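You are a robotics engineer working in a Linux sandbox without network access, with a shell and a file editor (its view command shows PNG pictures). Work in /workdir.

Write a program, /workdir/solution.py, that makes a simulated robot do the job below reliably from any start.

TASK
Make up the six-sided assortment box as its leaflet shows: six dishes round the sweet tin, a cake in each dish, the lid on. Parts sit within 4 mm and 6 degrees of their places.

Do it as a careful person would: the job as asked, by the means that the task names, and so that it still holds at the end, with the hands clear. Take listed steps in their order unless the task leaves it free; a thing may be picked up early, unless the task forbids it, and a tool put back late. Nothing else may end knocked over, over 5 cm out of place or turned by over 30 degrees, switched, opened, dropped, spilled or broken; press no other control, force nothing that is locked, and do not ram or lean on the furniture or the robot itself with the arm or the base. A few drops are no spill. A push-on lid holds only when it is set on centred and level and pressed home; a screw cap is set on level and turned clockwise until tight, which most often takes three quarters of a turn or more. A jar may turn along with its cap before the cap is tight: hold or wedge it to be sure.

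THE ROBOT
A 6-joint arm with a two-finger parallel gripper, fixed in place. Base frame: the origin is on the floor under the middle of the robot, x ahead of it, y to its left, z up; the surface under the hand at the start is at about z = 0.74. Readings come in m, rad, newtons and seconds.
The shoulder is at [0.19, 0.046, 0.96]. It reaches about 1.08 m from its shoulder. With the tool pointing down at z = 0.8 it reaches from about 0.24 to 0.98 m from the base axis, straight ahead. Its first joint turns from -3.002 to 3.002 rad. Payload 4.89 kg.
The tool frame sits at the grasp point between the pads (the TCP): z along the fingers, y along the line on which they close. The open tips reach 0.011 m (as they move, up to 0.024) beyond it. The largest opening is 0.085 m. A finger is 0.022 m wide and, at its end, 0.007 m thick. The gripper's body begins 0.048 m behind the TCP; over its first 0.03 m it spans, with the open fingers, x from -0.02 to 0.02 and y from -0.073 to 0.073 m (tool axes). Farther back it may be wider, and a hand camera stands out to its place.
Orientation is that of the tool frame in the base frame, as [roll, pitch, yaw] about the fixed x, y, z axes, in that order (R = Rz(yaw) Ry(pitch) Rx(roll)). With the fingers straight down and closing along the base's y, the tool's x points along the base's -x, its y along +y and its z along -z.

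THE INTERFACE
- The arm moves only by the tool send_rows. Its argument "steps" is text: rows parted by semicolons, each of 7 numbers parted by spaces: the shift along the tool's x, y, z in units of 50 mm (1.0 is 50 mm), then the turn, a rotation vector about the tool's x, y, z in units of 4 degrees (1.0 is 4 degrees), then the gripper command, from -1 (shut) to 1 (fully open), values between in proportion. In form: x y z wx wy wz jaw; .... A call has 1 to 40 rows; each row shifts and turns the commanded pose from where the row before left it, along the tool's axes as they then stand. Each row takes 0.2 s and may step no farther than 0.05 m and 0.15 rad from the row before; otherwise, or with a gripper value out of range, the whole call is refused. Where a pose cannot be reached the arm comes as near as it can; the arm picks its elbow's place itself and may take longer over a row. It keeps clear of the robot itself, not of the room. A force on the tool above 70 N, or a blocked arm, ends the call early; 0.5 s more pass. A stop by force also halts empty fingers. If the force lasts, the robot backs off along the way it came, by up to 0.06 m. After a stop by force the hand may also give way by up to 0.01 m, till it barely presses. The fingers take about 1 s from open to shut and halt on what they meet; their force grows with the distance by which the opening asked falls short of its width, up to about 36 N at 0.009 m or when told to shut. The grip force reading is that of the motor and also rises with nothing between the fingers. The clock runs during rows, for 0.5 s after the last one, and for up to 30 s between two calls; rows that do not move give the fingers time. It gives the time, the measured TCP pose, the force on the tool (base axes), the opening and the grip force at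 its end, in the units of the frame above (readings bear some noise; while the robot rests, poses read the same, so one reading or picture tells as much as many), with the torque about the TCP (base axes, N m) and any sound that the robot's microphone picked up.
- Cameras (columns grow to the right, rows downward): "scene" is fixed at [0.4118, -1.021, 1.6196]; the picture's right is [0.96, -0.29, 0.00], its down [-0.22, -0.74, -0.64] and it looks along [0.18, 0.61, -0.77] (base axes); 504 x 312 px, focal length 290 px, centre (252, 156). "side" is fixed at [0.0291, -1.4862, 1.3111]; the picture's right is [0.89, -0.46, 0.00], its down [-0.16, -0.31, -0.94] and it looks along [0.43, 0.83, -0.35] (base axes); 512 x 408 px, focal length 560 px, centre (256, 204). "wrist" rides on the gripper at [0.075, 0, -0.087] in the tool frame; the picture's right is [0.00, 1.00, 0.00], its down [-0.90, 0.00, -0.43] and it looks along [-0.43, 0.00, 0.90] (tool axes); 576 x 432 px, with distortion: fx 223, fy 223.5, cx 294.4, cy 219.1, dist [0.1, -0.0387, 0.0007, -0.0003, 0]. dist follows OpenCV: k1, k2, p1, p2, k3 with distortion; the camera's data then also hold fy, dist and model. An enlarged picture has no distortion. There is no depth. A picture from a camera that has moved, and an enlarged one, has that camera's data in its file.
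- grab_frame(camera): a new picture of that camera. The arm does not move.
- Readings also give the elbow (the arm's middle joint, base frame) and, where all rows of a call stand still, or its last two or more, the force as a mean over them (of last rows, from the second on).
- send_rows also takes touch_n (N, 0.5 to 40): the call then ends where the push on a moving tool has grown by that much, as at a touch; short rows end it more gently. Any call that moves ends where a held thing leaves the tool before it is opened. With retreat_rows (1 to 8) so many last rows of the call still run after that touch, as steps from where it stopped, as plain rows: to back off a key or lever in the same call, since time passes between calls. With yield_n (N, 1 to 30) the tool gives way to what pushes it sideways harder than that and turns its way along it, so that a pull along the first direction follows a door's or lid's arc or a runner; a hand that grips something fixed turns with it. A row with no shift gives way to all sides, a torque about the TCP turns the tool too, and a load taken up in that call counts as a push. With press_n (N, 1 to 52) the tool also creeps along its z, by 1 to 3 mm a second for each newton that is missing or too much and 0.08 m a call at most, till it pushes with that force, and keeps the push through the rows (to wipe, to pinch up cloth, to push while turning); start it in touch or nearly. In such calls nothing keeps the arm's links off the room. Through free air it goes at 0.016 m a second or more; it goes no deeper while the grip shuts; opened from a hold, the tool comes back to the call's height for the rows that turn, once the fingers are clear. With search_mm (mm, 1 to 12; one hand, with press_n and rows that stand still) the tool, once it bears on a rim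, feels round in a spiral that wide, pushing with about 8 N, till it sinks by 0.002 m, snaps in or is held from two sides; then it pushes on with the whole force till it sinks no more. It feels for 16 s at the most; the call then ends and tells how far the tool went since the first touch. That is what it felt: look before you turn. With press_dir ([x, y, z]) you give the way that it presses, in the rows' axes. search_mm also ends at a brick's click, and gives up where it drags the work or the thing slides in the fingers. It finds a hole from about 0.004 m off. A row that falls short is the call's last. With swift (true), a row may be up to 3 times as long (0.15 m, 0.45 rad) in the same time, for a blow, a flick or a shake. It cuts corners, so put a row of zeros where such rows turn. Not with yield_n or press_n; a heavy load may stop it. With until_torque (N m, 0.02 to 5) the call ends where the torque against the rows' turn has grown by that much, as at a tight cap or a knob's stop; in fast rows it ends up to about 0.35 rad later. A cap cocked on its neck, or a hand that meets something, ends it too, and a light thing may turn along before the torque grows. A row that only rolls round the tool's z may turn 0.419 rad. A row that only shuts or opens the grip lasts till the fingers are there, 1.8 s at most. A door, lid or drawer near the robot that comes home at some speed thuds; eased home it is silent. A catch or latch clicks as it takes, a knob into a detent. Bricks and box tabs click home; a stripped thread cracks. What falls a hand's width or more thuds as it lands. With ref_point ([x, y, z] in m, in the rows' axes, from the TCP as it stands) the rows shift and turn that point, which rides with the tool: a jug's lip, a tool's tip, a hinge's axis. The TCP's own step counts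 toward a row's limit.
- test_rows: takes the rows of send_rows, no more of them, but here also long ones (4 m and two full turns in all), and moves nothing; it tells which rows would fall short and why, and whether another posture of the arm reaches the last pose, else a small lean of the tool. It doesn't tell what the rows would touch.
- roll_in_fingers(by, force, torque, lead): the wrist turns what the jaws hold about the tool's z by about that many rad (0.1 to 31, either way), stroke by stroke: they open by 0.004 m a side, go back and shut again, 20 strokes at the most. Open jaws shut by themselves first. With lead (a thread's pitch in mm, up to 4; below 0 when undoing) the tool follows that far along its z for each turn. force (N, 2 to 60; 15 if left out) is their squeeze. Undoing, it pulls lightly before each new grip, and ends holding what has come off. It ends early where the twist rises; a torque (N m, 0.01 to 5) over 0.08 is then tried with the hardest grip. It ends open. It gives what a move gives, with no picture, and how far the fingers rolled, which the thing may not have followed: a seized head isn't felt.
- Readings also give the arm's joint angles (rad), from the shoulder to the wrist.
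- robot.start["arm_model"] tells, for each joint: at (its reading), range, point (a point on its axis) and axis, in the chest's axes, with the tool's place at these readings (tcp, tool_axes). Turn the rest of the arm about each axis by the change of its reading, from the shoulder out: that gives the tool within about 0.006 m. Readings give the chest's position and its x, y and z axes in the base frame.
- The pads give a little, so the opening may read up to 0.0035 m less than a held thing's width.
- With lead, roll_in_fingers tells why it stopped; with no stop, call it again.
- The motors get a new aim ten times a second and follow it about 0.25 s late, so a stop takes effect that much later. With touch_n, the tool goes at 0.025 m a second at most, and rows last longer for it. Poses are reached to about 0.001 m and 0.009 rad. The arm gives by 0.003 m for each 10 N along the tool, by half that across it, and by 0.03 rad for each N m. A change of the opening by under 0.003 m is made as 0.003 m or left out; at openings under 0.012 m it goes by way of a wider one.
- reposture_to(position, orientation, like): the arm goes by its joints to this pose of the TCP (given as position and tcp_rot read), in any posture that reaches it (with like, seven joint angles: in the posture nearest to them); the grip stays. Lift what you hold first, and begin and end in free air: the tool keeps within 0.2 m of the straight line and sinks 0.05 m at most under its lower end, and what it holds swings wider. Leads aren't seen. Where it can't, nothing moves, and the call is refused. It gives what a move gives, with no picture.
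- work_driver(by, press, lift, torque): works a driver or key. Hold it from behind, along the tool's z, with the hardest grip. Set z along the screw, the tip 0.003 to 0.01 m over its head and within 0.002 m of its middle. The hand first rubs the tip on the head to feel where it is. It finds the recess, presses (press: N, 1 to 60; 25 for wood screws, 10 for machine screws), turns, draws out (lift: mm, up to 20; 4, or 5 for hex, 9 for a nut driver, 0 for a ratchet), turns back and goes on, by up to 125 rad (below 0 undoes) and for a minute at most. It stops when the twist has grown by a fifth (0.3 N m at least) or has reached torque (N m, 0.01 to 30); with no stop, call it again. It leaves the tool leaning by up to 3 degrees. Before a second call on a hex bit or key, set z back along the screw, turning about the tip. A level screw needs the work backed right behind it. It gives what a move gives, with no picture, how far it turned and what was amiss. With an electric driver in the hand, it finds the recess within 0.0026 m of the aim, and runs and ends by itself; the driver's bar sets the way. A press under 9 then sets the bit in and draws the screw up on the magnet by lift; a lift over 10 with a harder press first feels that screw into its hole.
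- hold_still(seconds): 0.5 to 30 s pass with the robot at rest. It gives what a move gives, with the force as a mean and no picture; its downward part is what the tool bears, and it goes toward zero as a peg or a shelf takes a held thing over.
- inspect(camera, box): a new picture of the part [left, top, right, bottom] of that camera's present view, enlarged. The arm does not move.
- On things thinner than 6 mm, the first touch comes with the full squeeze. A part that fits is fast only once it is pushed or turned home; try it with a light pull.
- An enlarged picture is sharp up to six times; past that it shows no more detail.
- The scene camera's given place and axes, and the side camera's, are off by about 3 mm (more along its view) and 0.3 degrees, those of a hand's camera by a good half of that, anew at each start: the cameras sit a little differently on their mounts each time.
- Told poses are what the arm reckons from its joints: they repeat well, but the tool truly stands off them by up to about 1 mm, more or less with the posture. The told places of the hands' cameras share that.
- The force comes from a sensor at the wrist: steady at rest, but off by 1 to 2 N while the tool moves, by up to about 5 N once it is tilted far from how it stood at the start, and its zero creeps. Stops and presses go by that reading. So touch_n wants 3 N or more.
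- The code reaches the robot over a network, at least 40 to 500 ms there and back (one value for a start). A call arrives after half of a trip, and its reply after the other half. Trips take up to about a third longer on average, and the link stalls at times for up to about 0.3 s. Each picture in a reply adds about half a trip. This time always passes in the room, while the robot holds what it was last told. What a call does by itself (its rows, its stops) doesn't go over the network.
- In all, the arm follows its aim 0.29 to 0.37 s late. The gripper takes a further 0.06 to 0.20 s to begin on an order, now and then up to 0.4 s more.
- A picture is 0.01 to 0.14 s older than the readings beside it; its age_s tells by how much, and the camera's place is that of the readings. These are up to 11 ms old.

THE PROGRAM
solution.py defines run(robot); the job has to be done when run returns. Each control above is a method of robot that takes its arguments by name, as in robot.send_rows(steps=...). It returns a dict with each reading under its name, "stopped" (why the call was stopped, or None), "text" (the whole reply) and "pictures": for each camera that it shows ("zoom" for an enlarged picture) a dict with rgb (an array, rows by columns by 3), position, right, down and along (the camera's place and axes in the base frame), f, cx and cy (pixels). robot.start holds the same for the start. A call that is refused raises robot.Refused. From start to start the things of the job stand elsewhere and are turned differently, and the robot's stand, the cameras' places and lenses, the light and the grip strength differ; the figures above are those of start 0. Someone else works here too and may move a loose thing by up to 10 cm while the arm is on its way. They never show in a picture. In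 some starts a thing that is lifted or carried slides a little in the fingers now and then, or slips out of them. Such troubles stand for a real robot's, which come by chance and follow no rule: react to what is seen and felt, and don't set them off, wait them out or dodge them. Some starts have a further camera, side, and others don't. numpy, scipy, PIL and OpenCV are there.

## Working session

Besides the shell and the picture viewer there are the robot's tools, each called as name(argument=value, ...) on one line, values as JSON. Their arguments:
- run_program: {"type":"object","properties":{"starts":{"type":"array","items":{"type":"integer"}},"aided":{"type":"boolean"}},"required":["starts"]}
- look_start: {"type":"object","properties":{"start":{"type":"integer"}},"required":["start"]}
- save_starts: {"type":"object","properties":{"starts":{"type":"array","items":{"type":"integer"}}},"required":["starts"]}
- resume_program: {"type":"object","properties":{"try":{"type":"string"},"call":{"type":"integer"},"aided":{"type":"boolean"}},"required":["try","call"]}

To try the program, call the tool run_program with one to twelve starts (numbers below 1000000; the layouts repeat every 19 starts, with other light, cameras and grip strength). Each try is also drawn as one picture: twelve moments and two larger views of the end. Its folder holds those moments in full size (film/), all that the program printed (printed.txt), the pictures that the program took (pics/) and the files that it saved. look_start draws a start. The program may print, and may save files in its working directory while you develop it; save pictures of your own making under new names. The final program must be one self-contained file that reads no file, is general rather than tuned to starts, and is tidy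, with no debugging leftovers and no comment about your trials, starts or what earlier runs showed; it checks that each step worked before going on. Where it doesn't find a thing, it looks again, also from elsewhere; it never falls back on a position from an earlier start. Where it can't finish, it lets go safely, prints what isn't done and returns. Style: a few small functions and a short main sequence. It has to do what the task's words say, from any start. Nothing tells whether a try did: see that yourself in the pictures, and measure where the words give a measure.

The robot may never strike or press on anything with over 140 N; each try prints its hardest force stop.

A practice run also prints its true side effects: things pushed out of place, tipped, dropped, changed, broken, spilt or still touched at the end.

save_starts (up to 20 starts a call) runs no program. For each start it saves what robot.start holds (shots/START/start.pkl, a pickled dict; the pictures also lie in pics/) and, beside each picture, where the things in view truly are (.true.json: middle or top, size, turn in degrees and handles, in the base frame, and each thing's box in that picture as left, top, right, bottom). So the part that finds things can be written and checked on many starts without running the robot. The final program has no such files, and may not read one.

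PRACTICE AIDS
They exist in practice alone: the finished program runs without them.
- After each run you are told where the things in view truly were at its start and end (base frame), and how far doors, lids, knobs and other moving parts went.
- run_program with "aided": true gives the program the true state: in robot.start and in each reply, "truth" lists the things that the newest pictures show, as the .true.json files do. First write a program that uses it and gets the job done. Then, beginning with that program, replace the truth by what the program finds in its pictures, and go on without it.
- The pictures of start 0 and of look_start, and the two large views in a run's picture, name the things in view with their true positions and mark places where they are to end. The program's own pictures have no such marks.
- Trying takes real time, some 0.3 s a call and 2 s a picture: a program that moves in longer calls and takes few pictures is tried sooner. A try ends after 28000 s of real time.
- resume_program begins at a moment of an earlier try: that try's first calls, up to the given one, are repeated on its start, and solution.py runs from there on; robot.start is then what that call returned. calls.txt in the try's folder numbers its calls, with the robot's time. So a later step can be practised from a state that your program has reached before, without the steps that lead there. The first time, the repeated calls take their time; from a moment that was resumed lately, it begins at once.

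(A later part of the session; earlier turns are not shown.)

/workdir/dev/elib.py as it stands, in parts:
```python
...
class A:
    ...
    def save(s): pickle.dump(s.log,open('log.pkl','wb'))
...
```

run_program(starts=[81,82,83,84,85,86,87,88,89,90,91,92])

```text
start 81: the program ran to its end; ended at 724 s after 384 calls; force stops 0; side effects: none; picture: runs/053_start81/film.png
truly, at the start (base frame, m): assortment box base middle [0.752, 0.093, 0.752], turned -88.0 degrees; wedge dish middle [0.472, 0.282, 0.749], turned -90.0 degrees; wedge dish middle [0.559, 0.481, 0.749], turned 30.0 degrees; wedge dish middle [0.691, 0.318, 0.749], turned 107.0 degrees; wedge dish middle [0.718, 0.502, 0.749], turned -77.0 degrees; wedge dish middle [0.827, 0.339, 0.749], turned 74.0 degrees; wedge dish middle [0.987, 0.433, 0.749], turned -136.0 degrees; lotus cake middle [0.504, 0.112, 0.755], turned 172.0 degrees; mung bean cake middle [0.582, -0.224, 0.761], turned -90.0 degrees; taro cake middle [0.496, -0.077, 0.755], turned -126.0 degrees; lotus cake middle [0.504, -0.17, 0.755], turned -111.0 degrees; mung bean cake middle [0.494, 0.001, 0.755], turned -49.0 degrees; taro cake middle [0.504, -0.258, 0.755], turned 114.0 degrees; round sweet tin middle [0.428, -0.216, 0.762], turned 95.0 degrees; assortment box lid middle [0.78, -0.185, 0.778], turned -60.0 degrees; cake board middle [0.582, -0.11, 0.743], turned -90.0 degrees
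truly, at the end (base frame, m): assortment box base middle [0.752, 0.092, 0.752], turned -88.0 degrees; wedge dish middle [0.715, 0.151, 0.754], turned 32.0 degrees; wedge dish middle [0.682, 0.09, 0.754], turned 92.0 degrees; wedge dish middle [0.821, 0.094, 0.754], turned -89.0 degrees; wedge dish middle [0.718, 0.031, 0.754], turned 152.0 degrees; wedge dish middle [0.786, 0.153, 0.754], turned -29.0 degrees; wedge dish middle [0.788, 0.032, 0.754], turned -148.0 degrees; lotus cake middle [0.828, 0.094, 0.764], turned 152.0 degrees; mung bean cake middle [0.717, 0.027, 0.764], turned -87.0 degrees; taro cake middle [0.712, 0.156, 0.764], turned -88.0 degrees; lotus cake middle [0.677, 0.09, 0.764], turned -89.0 degrees; mung bean cake middle [0.788, 0.158, 0.764], turned -28.0 degrees; taro cake middle [0.79, 0.028, 0.764], turned 91.0 degrees; round sweet tin middle [0.753, 0.091, 0.767], turned 96.0 degrees; assortment box lid middle [0.752, 0.091, 0.79], turned -89.0 degrees; cake board middle [0.582, -0.11, 0.743], turned -90.0 degrees

start 82: the program ran to its end; ended at 759 s after 369 calls; force stops 0; side effects: none; picture: runs/053_start82/film.png
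truly, at the start (base frame, m): assortment box base middle [0.768, -0.329, 0.752], turned -87.0 degrees; wedge dish middle [0.455, -0.205, 0.749], turned -179.0 degrees; wedge dish middle [0.614, 0.078, 0.749], turned 96.0 degrees; wedge dish middle [0.708, -0.085, 0.749], turned -172.0 degrees; wedge dish middle [0.74, 0.049, 0.749], turned -87.0 degrees; wedge dish middle [0.398, -0.074, 0.749], turned -82.0 degrees; wedge dish middle [1.017, -0.003, 0.749], turned -103.0 degrees; lotus cake middle [0.587, -0.364, 0.761], turned -98.0 degrees; mung bean cake middle [0.54, -0.463, 0.759], turned 75.0 degrees; taro cake middle [0.491, -0.318, 0.755], turned -124.0 degrees; lotus cake middle [0.483, -0.75, 0.755], turned 176.0 degrees; mung bean cake middle [0.479, -0.393, 0.755], turned -71.0 degrees; taro cake middle [0.451, -0.647, 0.755], turned 104.0 degrees; round sweet tin middle [0.71, -0.749, 0.762], turned -56.0 degrees; assortment box lid middle [0.78, -0.585, 0.778], turned -60.0 degrees; flat sweet carton middle [0.74, 0.27, 0.785], turned 0.0 degrees
truly, at the end (base frame, m): assortment box base middle [0.767, -0.329, 0.752], turned -88.0 degrees; wedge dish middle [0.731, -0.269, 0.754], turned 33.0 degrees; wedge dish middle [0.733, -0.39, 0.754], turned 153.0 degrees; wedge dish middle [0.837, -0.327, 0.754], turned -88.0 degrees; wedge dish middle [0.799, -0.267, 0.754], turned -28.0 degrees; wedge dish middle [0.697, -0.332, 0.754], turned 93.0 degrees; wedge dish middle [0.805, -0.387, 0.754], turned -148.0 degrees; lotus cake middle [0.842, -0.326, 0.764], turned -88.0 degrees; mung bean cake middle [0.801, -0.264, 0.764], turned 89.0 degrees; taro cake middle [0.728, -0.267, 0.764], turned -147.0 degrees; lotus cake middle [0.694, -0.332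, 0.764], turned 153.0 degrees; mung bean cake middle [0.732, -0.395, 0.764], turned -88.0 degrees; taro cake middle [0.807, -0.393, 0.764], turned 92.0 degrees; round sweet tin middle [0.766, -0.329, 0.767], turned -54.0 degrees; assortment box lid middle [0.766, -0.328, 0.79], turned -88.0 degrees; cake board middle [0.582, -0.51, 0.743], turned -90.0 degrees
Part 11: the move was stopped: stopped in row 5: the held thing left the tool; the commanded pose is now the measured one.

start 83: the program ran to its end; ended at 762 s after 346 calls; force stops 0; side effects: none; picture: runs/053_start83/film.png
truly, at the start (base frame, m): assortment box base middle [0.691, 0.38, 0.752], turned -48.0 degrees; wedge dish middle [0.345, 0.393, 0.749], turned -11.0 degrees; wedge dish middle [0.247, 0.514, 0.749], turned -111.0 degrees; wedge dish middle [0.465, 0.499, 0.749], turned 127.0 degrees; wedge dish middle [0.365, 0.663, 0.749], turned -54.0 degrees; wedge dish middle [0.575, 0.614, 0.749], turned -46.0 degrees; wedge dish middle [0.58, 0.83, 0.749], turned -42.0 degrees; lotus cake middle [0.492, 0.341, 0.755], turned -146.0 degrees; mung bean cake middle [0.614, 0.075, 0.755], turned 118.0 degrees; taro cake middle [0.441, 0.217, 0.755], turned -163.0 degrees; lotus cake middle [0.728, 0.095, 0.761], turned -45.0 degrees; mung bean cake middle [0.602, 0.225, 0.761], turned -140.0 degrees; taro cake middle [0.801, -0.114, 0.755], turned -161.0 degrees; round sweet tin middle [0.722, -0.063, 0.762], turned -159.0 degrees; assortment box lid middle [0.894, 0.209, 0.778], turned -15.0 degrees; cake board middle [0.701, 0.122, 0.743], turned -45.0 degrees
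truly, at the end (base frame, m): assortment box base middle [0.689, 0.379, 0.752], turned -48.0 degrees; wedge dish middle [0.623, 0.401, 0.754], turned 72.0 degrees; wedge dish middle [0.636, 0.333, 0.754], turned 132.0 degrees; wedge dish middle [0.675, 0.447, 0.754], turned 12.0 degrees; wedge dish middle [0.702, 0.31, 0.754], turned -168.0 degrees; wedge dish middle [0.742, 0.425, 0.754], turned -48.0 degrees; wedge dish middle [0.755, 0.356, 0.754], turned -108.0 degrees; lotus cake middle [0.746, 0.428, 0.764], turned -109.0 degrees; mung bean cake middle [0.704, 0.305, 0.764], turned 133.0 degrees; taro cake middle [0.618, 0.402, 0.764], turned -168.0 degrees; lotus cake middle [0.632, 0.329, 0.764], turned -48.0 degrees; mung bean cake middle [0.674, 0.451, 0.764], turned -168.0 degrees; taro cake middle [0.76, 0.354, 0.764], turned -168.0 degrees; round sweet tin middle [0.689, 0.379, 0.767], turned -147.0 degrees; assortment box lid middle [0.689, 0.378, 0.79], turned 11.0 degrees; cake board middle [0.701, 0.122, 0.743], turned -45.0 degrees

start 84: the program ran to its end; ended at 923 s after 489 calls; force stops 0; side effects: none; picture: runs/053_start84/film.png
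truly, at the start (base frame, m): assortment box base middle [0.816, -0.133, 0.752], turned -88.0 degrees; wedge dish middle [0.66, 0.152, 0.749], turned -84.0 degrees; wedge dish middle [0.427, 0.194, 0.749], turned -97.0 degrees; wedge dish middle [0.585, 0.007, 0.749], turned -3.0 degrees; wedge dish middle [0.82, 0.3, 0.749], turned -89.0 degrees; wedge dish middle [0.905, 0.11, 0.749], turned -93.0 degrees; wedge dish middle [1.032, 0.279, 0.749], turned 57.0 degrees; lotus cake middle [0.75, 0.067, 0.755], turned 57.0 degrees; mung bean cake middle [0.511, -0.427, 0.755], turned 17.0 degrees; taro cake middle [0.477, -0.224, 0.755], turned 130.0 degrees; lotus cake middle [0.507, -0.108, 0.755], turned -50.0 degrees; mung bean cake middle [0.552, 0.112, 0.755], turned -19.0 degrees; taro cake middle [0.599, -0.195, 0.76], turned 55.0 degrees; round sweet tin middle [0.814, -0.462, 0.762], turned -53.0 degrees; assortment box lid middle [0.83, -0.385, 0.778], turned -60.0 degrees
truly, at the end (base frame, m): assortment box base middle [0.816, -0.133, 0.752], turned -88.0 degrees; wedge dish middle [0.849, -0.071, 0.754], turned -28.0 degrees; wedge dish middle [0.746, -0.135, 0.754], turned 92.0 degrees; wedge dish middle [0.886, -0.13, 0.754], turned -88.0 degrees; wedge dish middle [0.78, -0.073, 0.754], turned 32.0 degrees; wedge dish middle [0.782, -0.194, 0.754], turned 152.0 degrees; wedge dish middle [0.853, -0.191, 0.754], turned -148.0 degrees; lotus cake middle [0.89, -0.13, 0.764], turned 32.0 degrees; mung bean cake middle [0.781, -0.2, 0.764], turned 32.0 degrees; taro cake middle [0.855, -0.195, 0.764], turned 153.0 degrees; lotus cake middle [0.742, -0.135, 0.764], turned -28.0 degrees; mung bean cake middle [0.852, -0.065, 0.764], turned -32.0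 degrees; taro cake middle [0.776, -0.068, 0.764], turned 32.0 degrees; round sweet tin middle [0.817, -0.133, 0.767], turned -54.0 degrees; assortment box lid middle [0.816, -0.133, 0.79], turned -88.0 degrees; cake board middle [0.632, -0.31, 0.743], turned -90.0 degrees
Part 4: the move was stopped: stopped in row 7: the held thing left the tool; the commanded pose is now the measured one.
Part 10: the move was stopped: stopped in row 1: the held thing left the tool; the commanded pose is now the measured one.

start 85: the program ran to its end; ended at 626 s after 347 calls; force stops 0; side effects: none; picture: runs/053_start85/film.png
truly, at the start (base frame, m): assortment box base middle [0.87, -0.201, 0.752], turned -89.0 degrees; wedge dish middle [0.622, -0.008, 0.749], turned 88.0 degrees; wedge dish middle [0.56, 0.179, 0.749], turned -7.0 degrees; wedge dish middle [0.836, 0.025, 0.749], turned 91.0 degrees; wedge dish middle [0.773, 0.195, 0.749], turned -83.0 degrees; wedge dish middle [0.948, 0.029, 0.749], turned -101.0 degrees; wedge dish middle [0.893, 0.204, 0.749], turned 84.0 degrees; lotus cake middle [0.555, -0.212, 0.755], turned 66.0 degrees; mung bean cake middle [0.648, -0.373, 0.76], turned 8.0 degrees; taro cake middle [0.472, -0.363, 0.755], turned -141.0 degrees; lotus cake middle [0.663, -0.121, 0.755], turned 139.0 degrees; mung bean cake middle [0.569, -0.29, 0.755], turned -10.0 degrees; taro cake middle [0.668, -0.63, 0.761], turned 141.0 degrees; round sweet tin middle [0.773, -0.594, 0.762], turned -121.0 degrees; assortment box lid middle [0.88, -0.485, 0.778], turned -60.0 degrees; flat sweet carton middle [0.84, 0.37, 0.785], turned 0.0 degrees
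truly, at the end (base frame, m): assortment box base middle [0.869, -0.201, 0.752], turned -89.0 degrees; wedge dish middle [0.902, -0.141, 0.754], turned -29.0 degrees; wedge dish middle [0.799, -0.203, 0.754], turned 91.0 degrees; wedge dish middle [0.939, -0.2, 0.754], turned -89.0 degrees; wedge dish middle [0.834, -0.141, 0.754], turned 31.0 degrees; wedge dish middle [0.835, -0.262, 0.754], turned 152.0 degrees; wedge dish middle [0.905, -0.262, 0.754], turned -149.0 degrees; lotus cake middle [0.794, -0.203, 0.764], turned 31.0 degrees; mung bean cake middle [0.905, -0.137, 0.764], turned 90.0 degrees; taro cake middle [0.831, -0.137, 0.764], turned -149.0 degrees; lotus cake middle [0.946, -0.199, 0.764], turned 152.0 degrees; mung bean cake middle [0.834, -0.266, 0.764], turned -30.0 degrees; taro cake middle [0.908, -0.266, 0.764], turned 151.0 degrees; round sweet tin middle [0.869, -0.202, 0.767], turned -119.0 degrees; assortment box lid middle [0.87, -0.201, 0.79], turned -89.0 degrees; cake board middle [0.682, -0.41, 0.743], turned -90.0 degrees

start 86: the program ran to its end; ended at 796 s after 414 calls; force stops 0; side effects: none; picture: runs/053_start86/film.png
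truly, at the start (base frame, m): assortment box base middle [0.763, 0.049, 0.752], turned -89.0 degrees; wedge dish middle [0.518, 0.314, 0.749], turned -10.0 degrees; wedge dish middle [0.474, 0.44, 0.749], turned 177.0 degrees; wedge dish middle [0.678, 0.276, 0.749], turned 111.0 degrees; wedge dish middle [0.658, 0.445, 0.749], turned -28.0 degrees; wedge dish middle [0.838, 0.282, 0.749], turned -95.0 degrees; wedge dish middle [0.946, 0.442, 0.749], turned 142.0 degrees; lotus cake middle [0.573, 0.159, 0.755], turned 121.0 degrees; mung bean cake middle [0.469, -0.017, 0.755], turned -169.0 degrees; taro cake middle [0.497, 0.22, 0.755], turned -123.0 degrees; lotus cake middle [0.389, -0.231, 0.755], turned -159.0 degrees; mung bean cake middle [0.459, 0.058, 0.755], turned 48.0 degrees; taro cake middle [0.462, -0.096, 0.755], turned 140.0 degrees; round sweet tin middle [0.661, -0.388, 0.762], turned -104.0 degrees; assortment box lid middle [0.792, -0.269, 0.778], turned -65.0 degrees; cake board middle [0.582, -0.16, 0.743], turned -90.0 degrees
truly, at the end (base frame, m): assortment box base middle [0.762, 0.048, 0.752], turned -89.0 degrees; wedge dish middle [0.692, 0.047, 0.754], turned 91.0 degrees; wedge dish middle [0.729, -0.013, 0.754], turned 151.0 degrees; wedge dish middle [0.796, 0.109, 0.754], turned -29.0 degrees; wedge dish middle [0.727, 0.108, 0.754], turned 31.0 degrees; wedge dish middle [0.832, 0.049, 0.754], turned -89.0 degrees; wedge dish middle [0.798, -0.012, 0.754], turned -149.0 degrees; lotus cake middle [0.837, 0.049, 0.764], turned 91.0 degrees; mung bean cake middle [0.726, -0.018, 0.764], turned -149.0 degrees; taro cake middle [0.724, 0.112, 0.764], turned -150.0 degrees; lotus cake middle [0.688, 0.046, 0.764], turned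 -147.0 degrees; mung bean cake middle [0.798, 0.115, 0.764], turned 32.0 degrees; taro cake middle [0.802, -0.017, 0.764], turned 151.0 degrees; round sweet tin middle [0.762, 0.049, 0.767], turned -103.0 degrees; assortment box lid middle [0.763, 0.048, 0.79], turned -89.0 degrees; cake board middle [0.582, -0.16, 0.743], turned -90.0 degrees
Part 3: the dish no longer lies where it was.

start 87: the program ran to its end; ended at 714 s after 388 calls; force stops 0; side effects: none; picture: runs/053_start87/film.png
truly, at the start (base frame, m): assortment box base middle [0.767, -0.408, 0.752], turned -85.0 degrees; wedge dish middle [0.569, -0.175, 0.749], turned -171.0 degrees; wedge dish middle [0.595, -0.018, 0.749], turned 97.0 degrees; wedge dish middle [0.72, -0.17, 0.749], turned 84.0 degrees; wedge dish middle [0.736, 0.0, 0.749], turned -100.0 degrees; wedge dish middle [0.825, -0.171, 0.749], turned -83.0 degrees; wedge dish middle [0.98, -0.042, 0.749], turned 165.0 degrees; lotus cake middle [0.489, -0.479, 0.755], turned 57.0 degrees; mung bean cake middle [0.479, -0.402, 0.755], turned 89.0 degrees; taro cake middle [0.591, -0.3, 0.755], turned 35.0 degrees; lotus cake middle [0.395, -0.604, 0.755], turned -60.0 degrees; mung bean cake middle [0.471, -0.336, 0.755], turned 80.0 degrees; taro cake middle [0.556, -0.599, 0.761], turned 39.0 degrees; round sweet tin middle [0.698, -0.699, 0.762], turned -114.0 degrees; assortment box lid middle [0.78, -0.685, 0.778], turned -60.0 degrees; flat sweet carton middle [0.74, 0.17, 0.785], turned 0.0 degrees
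truly, at the end (base frame, m): assortment box base middle [0.766, -0.406, 0.752], turned -85.0 degrees; wedge dish middle [0.727, -0.349, 0.754], turned 35.0 degrees; wedge dish middle [0.697, -0.412, 0.754], turned 95.0 degrees; wedge dish middle [0.796, -0.343, 0.754], turned -25.0 degrees; wedge dish middle [0.736, -0.469, 0.754], turned 155.0 degrees; wedge dish middle [0.836, -0.401, 0.754], turned -85.0 degrees; wedge dish middle [0.805, -0.463, 0.754], turned -145.0 degrees; lotus cake middle [0.842, -0.4, 0.764], turned 95.0 degrees; mung bean cake middle [0.735, -0.475, 0.764], turned 95.0 degrees; taro cake middle [0.723, -0.345, 0.764], turned 36.0 degrees; lotus cake middle [0.693, -0.413, 0.764], turned -25.0 degrees; mung bean cake middle [0.799, -0.338, 0.764], turned 95.0 degrees; taro cake middle [0.809, -0.468, 0.764], turned 35.0 degrees; round sweet tin middle [0.765, -0.406, 0.767], turned -109.0 degrees; assortment box lid middle [0.766, -0.407, 0.79], turned -85.0 degrees; cake board middle [0.582, -0.61, 0.743], turned -90.0 degrees

start 88: the program ran to its end; ended at 1143 s after 573 calls; force stops 0; side effects: none; picture: runs/053_start88/film.png
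truly, at the start (base frame, m): assortment box base middle [0.759, 0.036, 0.752], turned -87.0 degrees; wedge dish middle [0.508, 0.334, 0.749], turned -1.0 degrees; wedge dish middle [0.521, 0.485, 0.749], turned 172.0 degrees; wedge dish middle [0.952, 0.389, 0.749], turned 52.0 degrees; wedge dish middle [0.656, 0.349, 0.749], turned -102.0 degrees; wedge dish middle [0.779, 0.27, 0.749], turned -92.0 degrees; wedge dish middle [0.795, 0.448, 0.749], turned 110.0 degrees; lotus cake middle [0.509, -0.3, 0.755], turned -145.0 degrees; mung bean cake middle [0.486, -0.207, 0.755], turned 97.0 degrees; taro cake middle [0.571, -0.117, 0.761], turned -173.0 degrees; lotus cake middle [0.464, -0.021, 0.755], turned 25.0 degrees; mung bean cake middle [0.584, 0.178, 0.755], turned -72.0 degrees; taro cake middle [0.399, -0.331, 0.755], turned 131.0 degrees; round sweet tin middle [0.765, -0.302, 0.762], turned -121.0 degrees; assortment box lid middle [0.78, -0.235, 0.778], turned -60.0 degrees; flat sweet carton middle [0.74, 0.62, 0.785], turned 0.0 degrees
truly, at the end (base frame, m): assortment box base middle [0.76, 0.034, 0.752], turned -88.0 degrees; wedge dish middle [0.723, 0.093, 0.754], turned 32.0 degrees; wedge dish middle [0.69, 0.032, 0.754], turned 93.0 degrees; wedge dish middle [0.798, -0.025, 0.754], turned -148.0 degrees; wedge dish middle [0.794, 0.096, 0.754], turned -28.0 degrees; wedge dish middle [0.83, 0.037, 0.754], turned -88.0 degrees; wedge dish middle [0.728, -0.028, 0.754], turned 152.0 degrees; lotus cake middle [0.686, 0.031, 0.764], turned -148.0 degrees; mung bean cake middle [0.726, -0.033, 0.764], turned 93.0 degrees; taro cake middle [0.72, 0.098, 0.764], turned -147.0 degrees; lotus cake middle [0.836, 0.038, 0.764], turned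 32.0 degrees; mung bean cake middle [0.795, 0.1, 0.764], turned -87.0 degrees; taro cake middle [0.801, -0.028, 0.764], turned 154.0 degrees; round sweet tin middle [0.761, 0.035, 0.767], turned -119.0 degrees; assortment box lid middle [0.76, 0.035, 0.79], turned -28.0 degrees; cake board middle [0.582, -0.16, 0.743], turned -90.0 degrees
Part 6: the dish no longer lies where it was.
Part 14: the lid does not go down into its place.

start 89: the program ran to its end; ended at 751 s after 399 calls; force stops 0; side effects: none; picture: runs/053_start89/film.png
truly, at the start (base frame, m): assortment box base middle [0.775, 0.099, 0.752], turned -88.0 degrees; wedge dish middle [0.548, 0.327, 0.749], turned -170.0 degrees; wedge dish middle [0.591, 0.472, 0.749], turned -63.0 degrees; wedge dish middle [0.723, 0.319, 0.749], turned 86.0 degrees; wedge dish middle [0.711, 0.492, 0.749], turned -88.0 degrees; wedge dish middle [0.827, 0.327, 0.749], turned -91.0 degrees; wedge dish middle [0.852, 0.502, 0.749], turned 55.0 degrees; lotus cake middle [0.57, 0.206, 0.755], turned -12.0 degrees; mung bean cake middle [0.454, -0.001, 0.755], turned 130.0 degrees; taro cake middle [0.592, 0.1, 0.761], turned 117.0 degrees; lotus cake middle [0.446, -0.119, 0.755], turned -24.0 degrees; mung bean cake middle [0.56, -0.147, 0.761], turned 148.0 degrees; taro cake middle [0.408, -0.267, 0.755], turned 129.0 degrees; round sweet tin middle [0.749, -0.34, 0.762], turned -72.0 degrees; assortment box lid middle [0.78, -0.185, 0.778], turned -60.0 degrees; cake board middle [0.582, -0.11, 0.743], turned -90.0 degrees
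truly, at the end (base frame, m): assortment box base middle [0.777, 0.1, 0.752], turned -88.0 degrees; wedge dish middle [0.741, 0.16, 0.754], turned 32.0 degrees; wedge dish middle [0.744, 0.039, 0.754], turned 152.0 degrees; wedge dish middle [0.846, 0.103, 0.754], turned -88.0 degrees; wedge dish middle [0.707, 0.099, 0.754], turned 92.0 degrees; wedge dish middle [0.809, 0.162, 0.754], turned -28.0 degrees; wedge dish middle [0.815, 0.041, 0.754], turned -148.0 degrees; lotus cake middle [0.851, 0.103, 0.764], turned -29.0 degrees; mung bean cake middle [0.812, 0.167, 0.764], turned 151.0 degrees; taro cake middle [0.738, 0.165, 0.764], turned 152.0 degrees; lotus cake middle [0.703, 0.098, 0.764], turned -29.0 degrees; mung bean cake middle [0.741, 0.035, 0.764], turned 152.0 degrees; taro cake middle [0.817, 0.038, 0.764], turned 153.0 degrees; round sweet tin middle [0.777, 0.1, 0.767], turned -70.0 degrees; assortment box lid middle [0.777, 0.1, 0.79], turned -88.0 degrees; assortment box leaflet middle [1.014, 0.1, 0.873], turned -90.0 degrees
Part 8: the move was stopped: stopped in row 13: the held thing left the tool; the commanded pose is now the measured one.
Part 8: the lotus no longer lies where it was.

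start 90: the program ran to its end; ended at 667 s after 390 calls; force stops 0; side effects: none; picture: runs/053_start90/film.png
truly, at the start (base frame, m): assortment box base middle [0.756, -0.033, 0.752], turned -90.0 degrees; wedge dish middle [0.611, 0.193, 0.749], turned -94.0 degrees; wedge dish middle [0.464, 0.33, 0.749], turned 137.0 degrees; wedge dish middle [0.928, 0.365, 0.749], turned -74.0 degrees; wedge dish middle [0.715, 0.362, 0.749], turned 87.0 degrees; wedge dish middle [0.769, 0.223, 0.749], turned -160.0 degrees; wedge dish middle [0.819, 0.38, 0.749], turned 93.0 degrees; lotus cake middle [0.502, -0.049, 0.755], turned 112.0 degrees; mung bean cake middle [0.434, -0.216, 0.755], turned 84.0 degrees; taro cake middle [0.491, 0.051, 0.755], turned -73.0 degrees; lotus cake middle [0.49, -0.129, 0.755], turned 84.0 degrees; mung bean cake middle [0.476, -0.357, 0.755], turned -124.0 degrees; taro cake middle [0.472, -0.504, 0.755], turned -46.0 degrees; round sweet tin middle [0.781, -0.314, 0.762], turned -106.0 degrees; assortment box lid middle [0.78, -0.285, 0.778], turned -60.0 degrees; cake board middle [0.582, -0.21, 0.743], turned -90.0 degrees
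truly, at the end (base frame, m): assortment box base middle [0.758, -0.034, 0.752], turned -91.0 degrees; wedge dish middle [0.794, 0.025, 0.754], turned -30.0 degrees; wedge dish middle [0.688, -0.032, 0.754], turned 90.0 degrees; wedge dish middle [0.793, -0.094, 0.754], turned -151.0 degrees; wedge dish middle [0.723, 0.027, 0.754], turned 29.0 degrees; wedge dish middle [0.828, -0.035, 0.754], turned -90.0 degrees; wedge dish middle [0.721, -0.093, 0.754], turned 150.0 degrees; lotus cake middle [0.833, -0.035, 0.764], turned 89.0 degrees; mung bean cake middle [0.796, 0.031, 0.764], turned 90.0 degrees; taro cake middle [0.721, 0.031, 0.764], turned -91.0 degrees; lotus cake middle [0.683, -0.033, 0.764], turned 90.0 degrees; mung bean cake middle [0.72, -0.099, 0.764], turned -89.0 degrees; taro cake middle [0.794, -0.099, 0.764], turned -30.0 degrees; round sweet tin middle [0.757, -0.033, 0.767], turned -107.0 degrees; assortment box lid middle [0.758, -0.034, 0.79], turned -31.0 degrees; cake board middle [0.582, -0.21, 0.743], turned -90.0 degrees

start 91: the program ran to its end; ended at 600 s after 349 calls; force stops 0; side effects: none; picture: runs/053_start91/film.png
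truly, at the start (base frame, m): assortment box base middle [0.815, 0.027, 0.752], turned -88.0 degrees; wedge dish middle [0.592, 0.255, 0.749], turned -154.0 degrees; wedge dish middle [0.542, 0.405, 0.749], turned 139.0 degrees; wedge dish middle [0.731, 0.261, 0.749], turned 91.0 degrees; wedge dish middle [0.757, 0.468, 0.749], turned -89.0 degrees; wedge dish middle [0.869, 0.287, 0.749], turned -85.0 degrees; wedge dish middle [1.0, 0.394, 0.749], turned -102.0 degrees; lotus cake middle [0.469, -0.099, 0.755], turned 51.0 degrees; mung bean cake middle [0.632, -0.274, 0.761], turned -90.0 degrees; taro cake middle [0.504, -0.017, 0.755], turned -131.0 degrees; lotus cake middle [0.63, 0.075, 0.759], turned -80.0 degrees; mung bean cake middle [0.539, 0.103, 0.755], turned 104.0 degrees; taro cake middle [0.478, -0.313, 0.755], turned -158.0 degrees; round sweet tin middle [0.442, -0.202, 0.762], turned -83.0 degrees; assortment box lid middle [0.83, -0.235, 0.778], turned -60.0 degrees; cake board middle [0.632, -0.16, 0.743], turned -90.0 degrees
truly, at the end (base frame, m): assortment box base middle [0.815, 0.028, 0.752], turned -89.0 degrees; wedge dish middle [0.849, 0.088, 0.754], turned -28.0 degrees; wedge dish middle [0.779, 0.088, 0.754], turned 31.0 degrees; wedge dish middle [0.885, 0.029, 0.754], turned -89.0 degrees; wedge dish middle [0.781, -0.034, 0.754], turned 151.0 degrees; wedge dish middle [0.745, 0.027, 0.754], turned 91.0 degrees; wedge dish middle [0.851, -0.032, 0.754], turned -149.0 degrees; lotus cake middle [0.74, 0.027, 0.764], turned 31.0 degrees; mung bean cake middle [0.778, -0.039, 0.764], turned -88.0 degrees; taro cake middle [0.776, 0.091, 0.764], turned -148.0 degrees; lotus cake middle [0.89, 0.029, 0.764], turned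 -92.0 degrees; mung bean cake middle [0.85, 0.093, 0.764], turned 92.0 degrees; taro cake middle [0.853, -0.037, 0.764], turned -149.0 degrees; round sweet tin middle [0.815, 0.027, 0.767], turned -82.0 degrees; assortment box lid middle [0.814, 0.027, 0.79], turned -89.0 degrees; cake board middle [0.632, -0.16, 0.743], turned -90.0 degrees

start 92: the program ran to its end; ended at 1034 s after 457 calls; force stops 0; side effects: none; picture: runs/053_start92/film.png
truly, at the start (base frame, m): assortment box base middle [0.774, -0.315, 0.752], turned -90.0 degrees; wedge dish middle [0.482, 0.016, 0.749], turned -95.0 degrees; wedge dish middle [0.592, -0.008, 0.749], turned -85.0 degrees; wedge dish middle [0.708, -0.076, 0.749], turned 73.0 degrees; wedge dish middle [0.714, 0.087, 0.749], turned -102.0 degrees; wedge dish middle [0.856, -0.055, 0.749], turned -86.0 degrees; wedge dish middle [0.923, 0.117, 0.749], turned 123.0 degrees; lotus cake middle [0.565, -0.144, 0.755], turned 59.0 degrees; mung bean cake middle [0.449, -0.34, 0.755], turned -77.0 degrees; taro cake middle [0.506, -0.229, 0.755], turned -98.0 degrees; lotus cake middle [0.549, -0.349, 0.76], turned -118.0 degrees; mung bean cake middle [0.572, -0.623, 0.761], turned -109.0 degrees; taro cake middle [0.543, -0.702, 0.759], turned 139.0 degrees; round sweet tin middle [0.73, -0.634, 0.762], turned -94.0 degrees; assortment box lid middle [0.78, -0.585, 0.778], turned -60.0 degrees; flat sweet carton middle [0.74, 0.27, 0.785], turned 0.0 degrees
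truly, at the end (base frame, m): assortment box base middle [0.773, -0.314, 0.752], turned -90.0 degrees; wedge dish middle [0.703, -0.314, 0.754], turned 90.0 degrees; wedge dish middle [0.738, -0.254, 0.754], turned 30.0 degrees; wedge dish middle [0.808, -0.254, 0.754], turned -30.0 degrees; wedge dish middle [0.737, -0.374, 0.754], turned 151.0 degrees; wedge dish middle [0.843, -0.315, 0.754], turned -90.0 degrees; wedge dish middle [0.807, -0.375, 0.754], turned -150.0 degrees; lotus cake middle [0.698, -0.314, 0.764], turned 31.0 degrees; mung bean cake middle [0.81, -0.25, 0.764], turned -90.0 degrees; taro cake middle [0.735, -0.249, 0.764], turned -89.0 degrees; lotus cake middle [0.847, -0.315, 0.764], turned -89.0 degrees; mung bean cake middle [0.736, -0.38, 0.764], turned -90.0 degrees; taro cake middle [0.81, -0.378, 0.764], turned 90.0 degrees; round sweet tin middle [0.773, -0.313, 0.767], turned -93.0 degrees; assortment box lid middle [0.772, -0.314, 0.79], turned -90.0 degrees; cake board middle [0.582, -0.51, 0.743], turned -90.0 degrees
Part 2: the dish no longer lies where it was.
```

```bash
cd /workdir && cmp solution.py dev/final_053.py && echo same && wc -l solution.py && python -m py_compile solution.py && ls runs | grep 053 && ls runs/053_start81 && ls runs/053_start81/film && cat dev/m050.py | head -50 && grep -n "open(\|imwrite\|np.save\|pickle\|truth" solution.py
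```

```text
same
1440 solution.py
053_start81
053_start82
053_start83
053_start84
053_start85
053_start86
053_start87
053_start88
053_start89
053_start90
053_start91
053_start92
calls.txt
film
film.png
pics
printed.txt
solution.py
00_0s.png
01_20s.png
02_55s.png
03_89s.png
04_120s.png
05_173s.png
06_245s.png
07_305s.png
08_384s.png
09_477s.png
10_594s.png
11_724s.png
import numpy as np
D={58:"762 89 -94;732 152 26;724 31 146;832 85 -94;693 94 86;801 147 -34;793 27 -154;688 95 -153;719 27 146;728 156 -154;838 86 -33;804 151 26;795 23 147;762 90 0;762 90 -34",
59:"766 -303 -88;730 -243 32;732 -364 152;836 -302 -88;696 -305 92;799 -241 -28;802 -362 -148;841 -299 151;730 -370 -27;727 -240 -27;693 -306 33;802 -238 91;806 -367 -148;766 -303 0;765 -303 -28",
60:"828 -24 -88;791 35 32;759 -26 93;860 38 -28;796 -87 152;898 -22 -87;865 -83 -147;904 -21 153;793 -92 94;787 40 -88;753 -28 32;863 42 -27;869 -88 -87;828 -25 0;828 -25 -88",
61:"821 -53 -88;854 9 -28;751 -53 92;891 -51 -88;785 7 32;786 -114 152;858 -112 -148;746 -55 152;785 -120 -86;781 12 -28;896 -50 92;856 14 -147;861 -116 152;821 -52 0;821 -53 -89",
62:"751 96 -90;716 156 30;681 95 90;821 96 -90;716 36 151;786 156 -30;786 35 -150;827 98 151;716 30 -89;713 160 -90;676 96 -90;789 160 -30;789 32 91;751 96 0;751 96 -90",
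63:"766 -329 -88;731 -270 32;733 -391 152;836 -327 -88;799 -268 -28;696 -332 92;804 -388 -148;841 -327 -88;801 -263 95;727 -266 -148;692 -333 153;732 -396 -88;806 -393 92;767 -329 0;766 -328 -88",
64:"688 380 -48;622 402 72;635 334 132;674 448 12;702 311 -168;740 426 -48;755 359 -108;745 430 -108;704 306 132;618 403 -169;633 330 12;673 452 -168;759 356 -169;689 379 0;688 381 12",
65:"816 -135 -88;849 -73 -28;783 -196 152;886 -131 -88;780 -76 32;746 -136 92;854 -194 -148;892 -132 32;781 -202 32;857 -199 151;741 -138 -27;853 -68 -28;777 -72 35;816 -135 0;816 -135 -87",
66:"870 -200 -90;904 -138 -30;800 -199 90;940 -199 -90;835 -139 30;906 -260 -150;835 -260 150;795 -201 31;906 -136 31;832 -134 -150;945 -201 151;833 -265 -30;908 -263 150;869 -200 0;870 -200 -90",
67:"763 50 -89;728 111 31;729 -11 151;798 111 -29;693 50 91;833 51 -89;799 -10 -149;838 51 91;727 -16 -150;725 114 -90;690 49 -150;800 115 31;802 -14 151;763 51 0;764 50 -89",
68:"766 -407 -85;726 -349 35;696 -413 95;796 -344 -25;735 -470 155;835 -400 -85;806 -464 -144;841 -400 95;796 -339 95;723 -347 35;691 -413 -85;734 -476 94;809 -469 35;765 -406 0;765 -406 -85",
69:"760 37 -87;721 96 33;690 34 93;799 -21 -147;791 100 -27;829 41 -87;727 -25 153;685 34 -148;727 -29 94;718 100 -147;835 42 33;793 104 -88;800 -26 153;758 38 0;760 36 -87"}
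for s,t in D.items():
    a=np.array([r.split() for r in t.split(';')],float); b=a[0]; e=[];y=[];slots=[]
    for i,(p,r) in enumerate(zip(a[1:],[70]*6+[75]*6+[0,0])):
        an=np.radians(b[2]+90+60*np.arange(6)); d=np.hypot(b[0]+r*np.cos(an)-p[0],b[1]+r*np.sin(an)-p[1]); e.append(d.min()); slots.append(int(d.argmin()))
        if i!=12: y.append(abs((p[2]-b[2]+30)%60-30))
    print(s,'%.1f mm %.0f deg'%(max(e),max(y)),sorted(slots[:6])==list(range(6)),[k%3 for k in slots[6:12]])
```

```bash
cd /workdir && for d in runs/053_start*/; do echo "== $d"; cat $d/printed.txt | tail -15; done
```

```text
== runs/053_start81/
== runs/053_start82/
Part 11: the move was stopped: stopped in row 5: the held thing left the tool; the commanded pose is now the measured one.
== runs/053_start83/
== runs/053_start84/
Part 4: the move was stopped: stopped in row 7: the held thing left the tool; the commanded pose is now the measured one.
Part 10: the move was stopped: stopped in row 1: the held thing left the tool; the commanded pose is now the measured one.
== runs/053_start85/
== runs/053_start86/
Part 3: the dish no longer lies where it was.
== runs/053_start87/
== runs/053_start88/
Part 6: the dish no longer lies where it was.
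Part 14: the lid does not go down into its place.
== runs/053_start89/
Part 8: the move was stopped: stopped in row 13: the held thing left the tool; the commanded pose is now the measured one.
Part 8: the lotus no longer lies where it was.
== runs/053_start90/
== runs/053_start91/
== runs/053_start92/
Part 2: the dish no longer lies where it was.
```

```bash
cd /workdir && python - <<'E'
import glob
from PIL import Image, ImageDraw
ims=[]
for s in range(81,93):
    f=sorted(glob.glob(f'runs/053_start{s}/film/*.png'))[-1]
    im=Image.open(f).convert('RGB'); print(s,f,im.size, sorted(glob.glob(f'runs/053_start{s}/pics/*.png'))[-2:])
    ims.append(im)
w,h=ims[0].size
sc=500/w
W,H=int(w*sc),int(h*sc)
M=Image.new('RGB',(W*4,H*3))
for i,im in enumerate(ims):
    t=im.resize((W,H)); ImageDraw.Draw(t).text((4,H-14),str(81+i),fill=(255,0,0)); M.paste(t,((i%4)*W,(i//4)*H))
M.save('dev/end053.png')
M=Image.new('RGB',(480*4,360*3))
for i,s in enumerate(range(81,93)):
    f=sorted(glob.glob(f'runs/053_start{s}/pics/*.png'))[-1]
    t=Image.open(f).convert('RGB').resize((480,360)); ImageDraw.Draw(t).text((4,4),str(s),fill=(255,0,0)); M.paste(t,((i%4)*480,(i//4)*360))
M.save('dev/end053b.png')
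E
cmp runs/053_start81/solution.py solution.py && echo tested-file-identical; tail -90 solution.py
```

```text
81 runs/053_start81/film/11_724s.png (640, 400) ['runs/053_start81/pics/425_zoom.png', 'runs/053_start81/pics/427_zoom.png']
82 runs/053_start82/film/11_759s.png (640, 400) ['runs/053_start82/pics/413_zoom.png', 'runs/053_start82/pics/415_zoom.png']
83 runs/053_start83/film/11_762s.png (640, 400) ['runs/053_start83/pics/391_zoom.png', 'runs/053_start83/pics/393_zoom.png']
84 runs/053_start84/film/11_923s.png (640, 400) ['runs/053_start84/pics/536_zoom.png', 'runs/053_start84/pics/538_zoom.png']
85 runs/053_start85/film/11_626s.png (640, 400) ['runs/053_start85/pics/388_zoom.png', 'runs/053_start85/pics/390_zoom.png']
86 runs/053_start86/film/11_796s.png (640, 400) ['runs/053_start86/pics/460_zoom.png', 'runs/053_start86/pics/462_zoom.png']
87 runs/053_start87/film/11_714s.png (640, 400) ['runs/053_start87/pics/432_zoom.png', 'runs/053_start87/pics/434_zoom.png']
88 runs/053_start88/film/11_1143s.png (640, 400) ['runs/053_start88/pics/625_zoom.png', 'runs/053_start88/pics/627_zoom.png']
89 runs/053_start89/film/11_751s.png (640, 400) ['runs/053_start89/pics/442_zoom.png', 'runs/053_start89/pics/444_zoom.png']
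90 runs/053_start90/film/11_667s.png (640, 400) ['runs/053_start90/pics/434_zoom.png', 'runs/053_start90/pics/436_zoom.png']
91 runs/053_start91/film/11_600s.png (640, 400) ['runs/053_start91/pics/391_zoom.png', 'runs/053_start91/pics/393_zoom.png']
92 runs/053_start92/film/11_1034s.png (640, 400) ['runs/053_start92/pics/506_zoom.png', 'runs/053_start92/pics/508_zoom.png']
tested-file-identical
        arm.move([pose_for(bench.held, entry).shifted(UP * 0.028)])
        if lower(bench, entry, 0.005):
            if goal.kind == 'dish':
                lower(bench, goal.nudged([0.0008, -0.001 * (0 < step < 5), -0.0005, 0, 0, 0]))
            if goal.kind == 'lid':
                arm.send([arm.pose] * 10, press_n=12, press_dir=list(-arm.R[2]))
            return let_go(bench)
        arm.move([arm.pose.shifted(UP * 0.008)])
    bench.blocked.append(arm.pose)
    raise Trouble(f'the {place.kind} does not go down into its place')


def free_hand(bench):
    """Sets down what the fingers still hold, where it came from if they can get there, and lifts them."""
    arm = bench.arm
    if bench.held:
        arm.grip(arm.gap)
        thing = bench.held.carried(arm)
        goal = Thing.upright(thing.kind, [*thing.p[:2], bench.ground(thing.kind, thing.p)], thing.yaw)
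        with contextlib.suppress(Trouble):
            if in_fingers(bench):
                bench.travel(pose_for(bench.held, bench.origin).shifted(UP * 0.03))
                goal = bench.origin
        if in_fingers(bench):
            lower(bench, goal)
            arm.grip(GRIPS[thing.kind].loose)
        bench.held = None
        bench.note(goal)
    arm.follow([arm.pose.shifted(UP * 0.05).within_reach()], 0.02)


# ---------------------------------------------------------------- the job

def move_in(bench, step):
    """One go at a step: clears the way for its part, or finds it in its place already, or packs it."""
    def amiss(part):
        return part.kind == 'cup' or part.name != place.kind and bench.on_box(part)

    place = PLACES[step].carried(bench.base)
    for other in sorted(bench.loose, key=lambda thing: -thing.top):
        if amiss(other) and (other := bench.examine(other)) and amiss(other):
            return set_aside(bench, other)
    thing = bench.find(place)
    place = PLACES[step].carried(bench.base)
    way = None if thing.lying else plan(bench, thing, alike(place))
    lids = [lid for lid in bench.of_kind('lid')
            if lid is not thing and outside(lid.outline, thing.p) < 0.05 * (not way)]
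    perched = {'lid': thing.tilt > 0.03, 'dish': bench.on_box(thing) and thing.top > place.top + 0.004}.get(thing.kind)
    if thing.kind == place.kind != 'lid' and matches(thing, place):
        bench.pack(step, thing)
    elif lids:
        set_aside(bench, bench.find(lids[0]))
    elif not way or perched:
        set_aside(bench, thing)
    else:
        pick_up(bench, thing, way[0])
        bench.pack(step, seat(bench, way[1].seen_from(bench.base), step))
        bench.review(step)


def pack_all(bench):
    """Works through the steps in their order, whatever slips or is moved on the way."""
    goes, upset = Counter(), False
    while (step := bench.next_step()) is not None:
        goes[step] += 1
        if goes[step] > 14:
            raise Trouble(f'the {PLACES[step].kind} could not be put in its place')
        try:
            if upset:
                free_hand(bench)
                bench.review()
            upset = False
            move_in(bench, bench.next_step())
        except Trouble as trouble:
            print(f'Part {step + 1}: {trouble}.')
            upset = True


def run(robot):
    bench = Bench(robot)
    try:
        bench.find_base()
        bench.survey()
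        bench.face_leaflet()
        pack_all(bench)
    except Trouble as trouble:
        with contextlib.suppress(Trouble):
            free_hand(bench)
        print(f'Not done: {trouble}. Still to pack:',
              ', '.join(place.kind for step, place in enumerate(PLACES) if step not in bench.packed))
```

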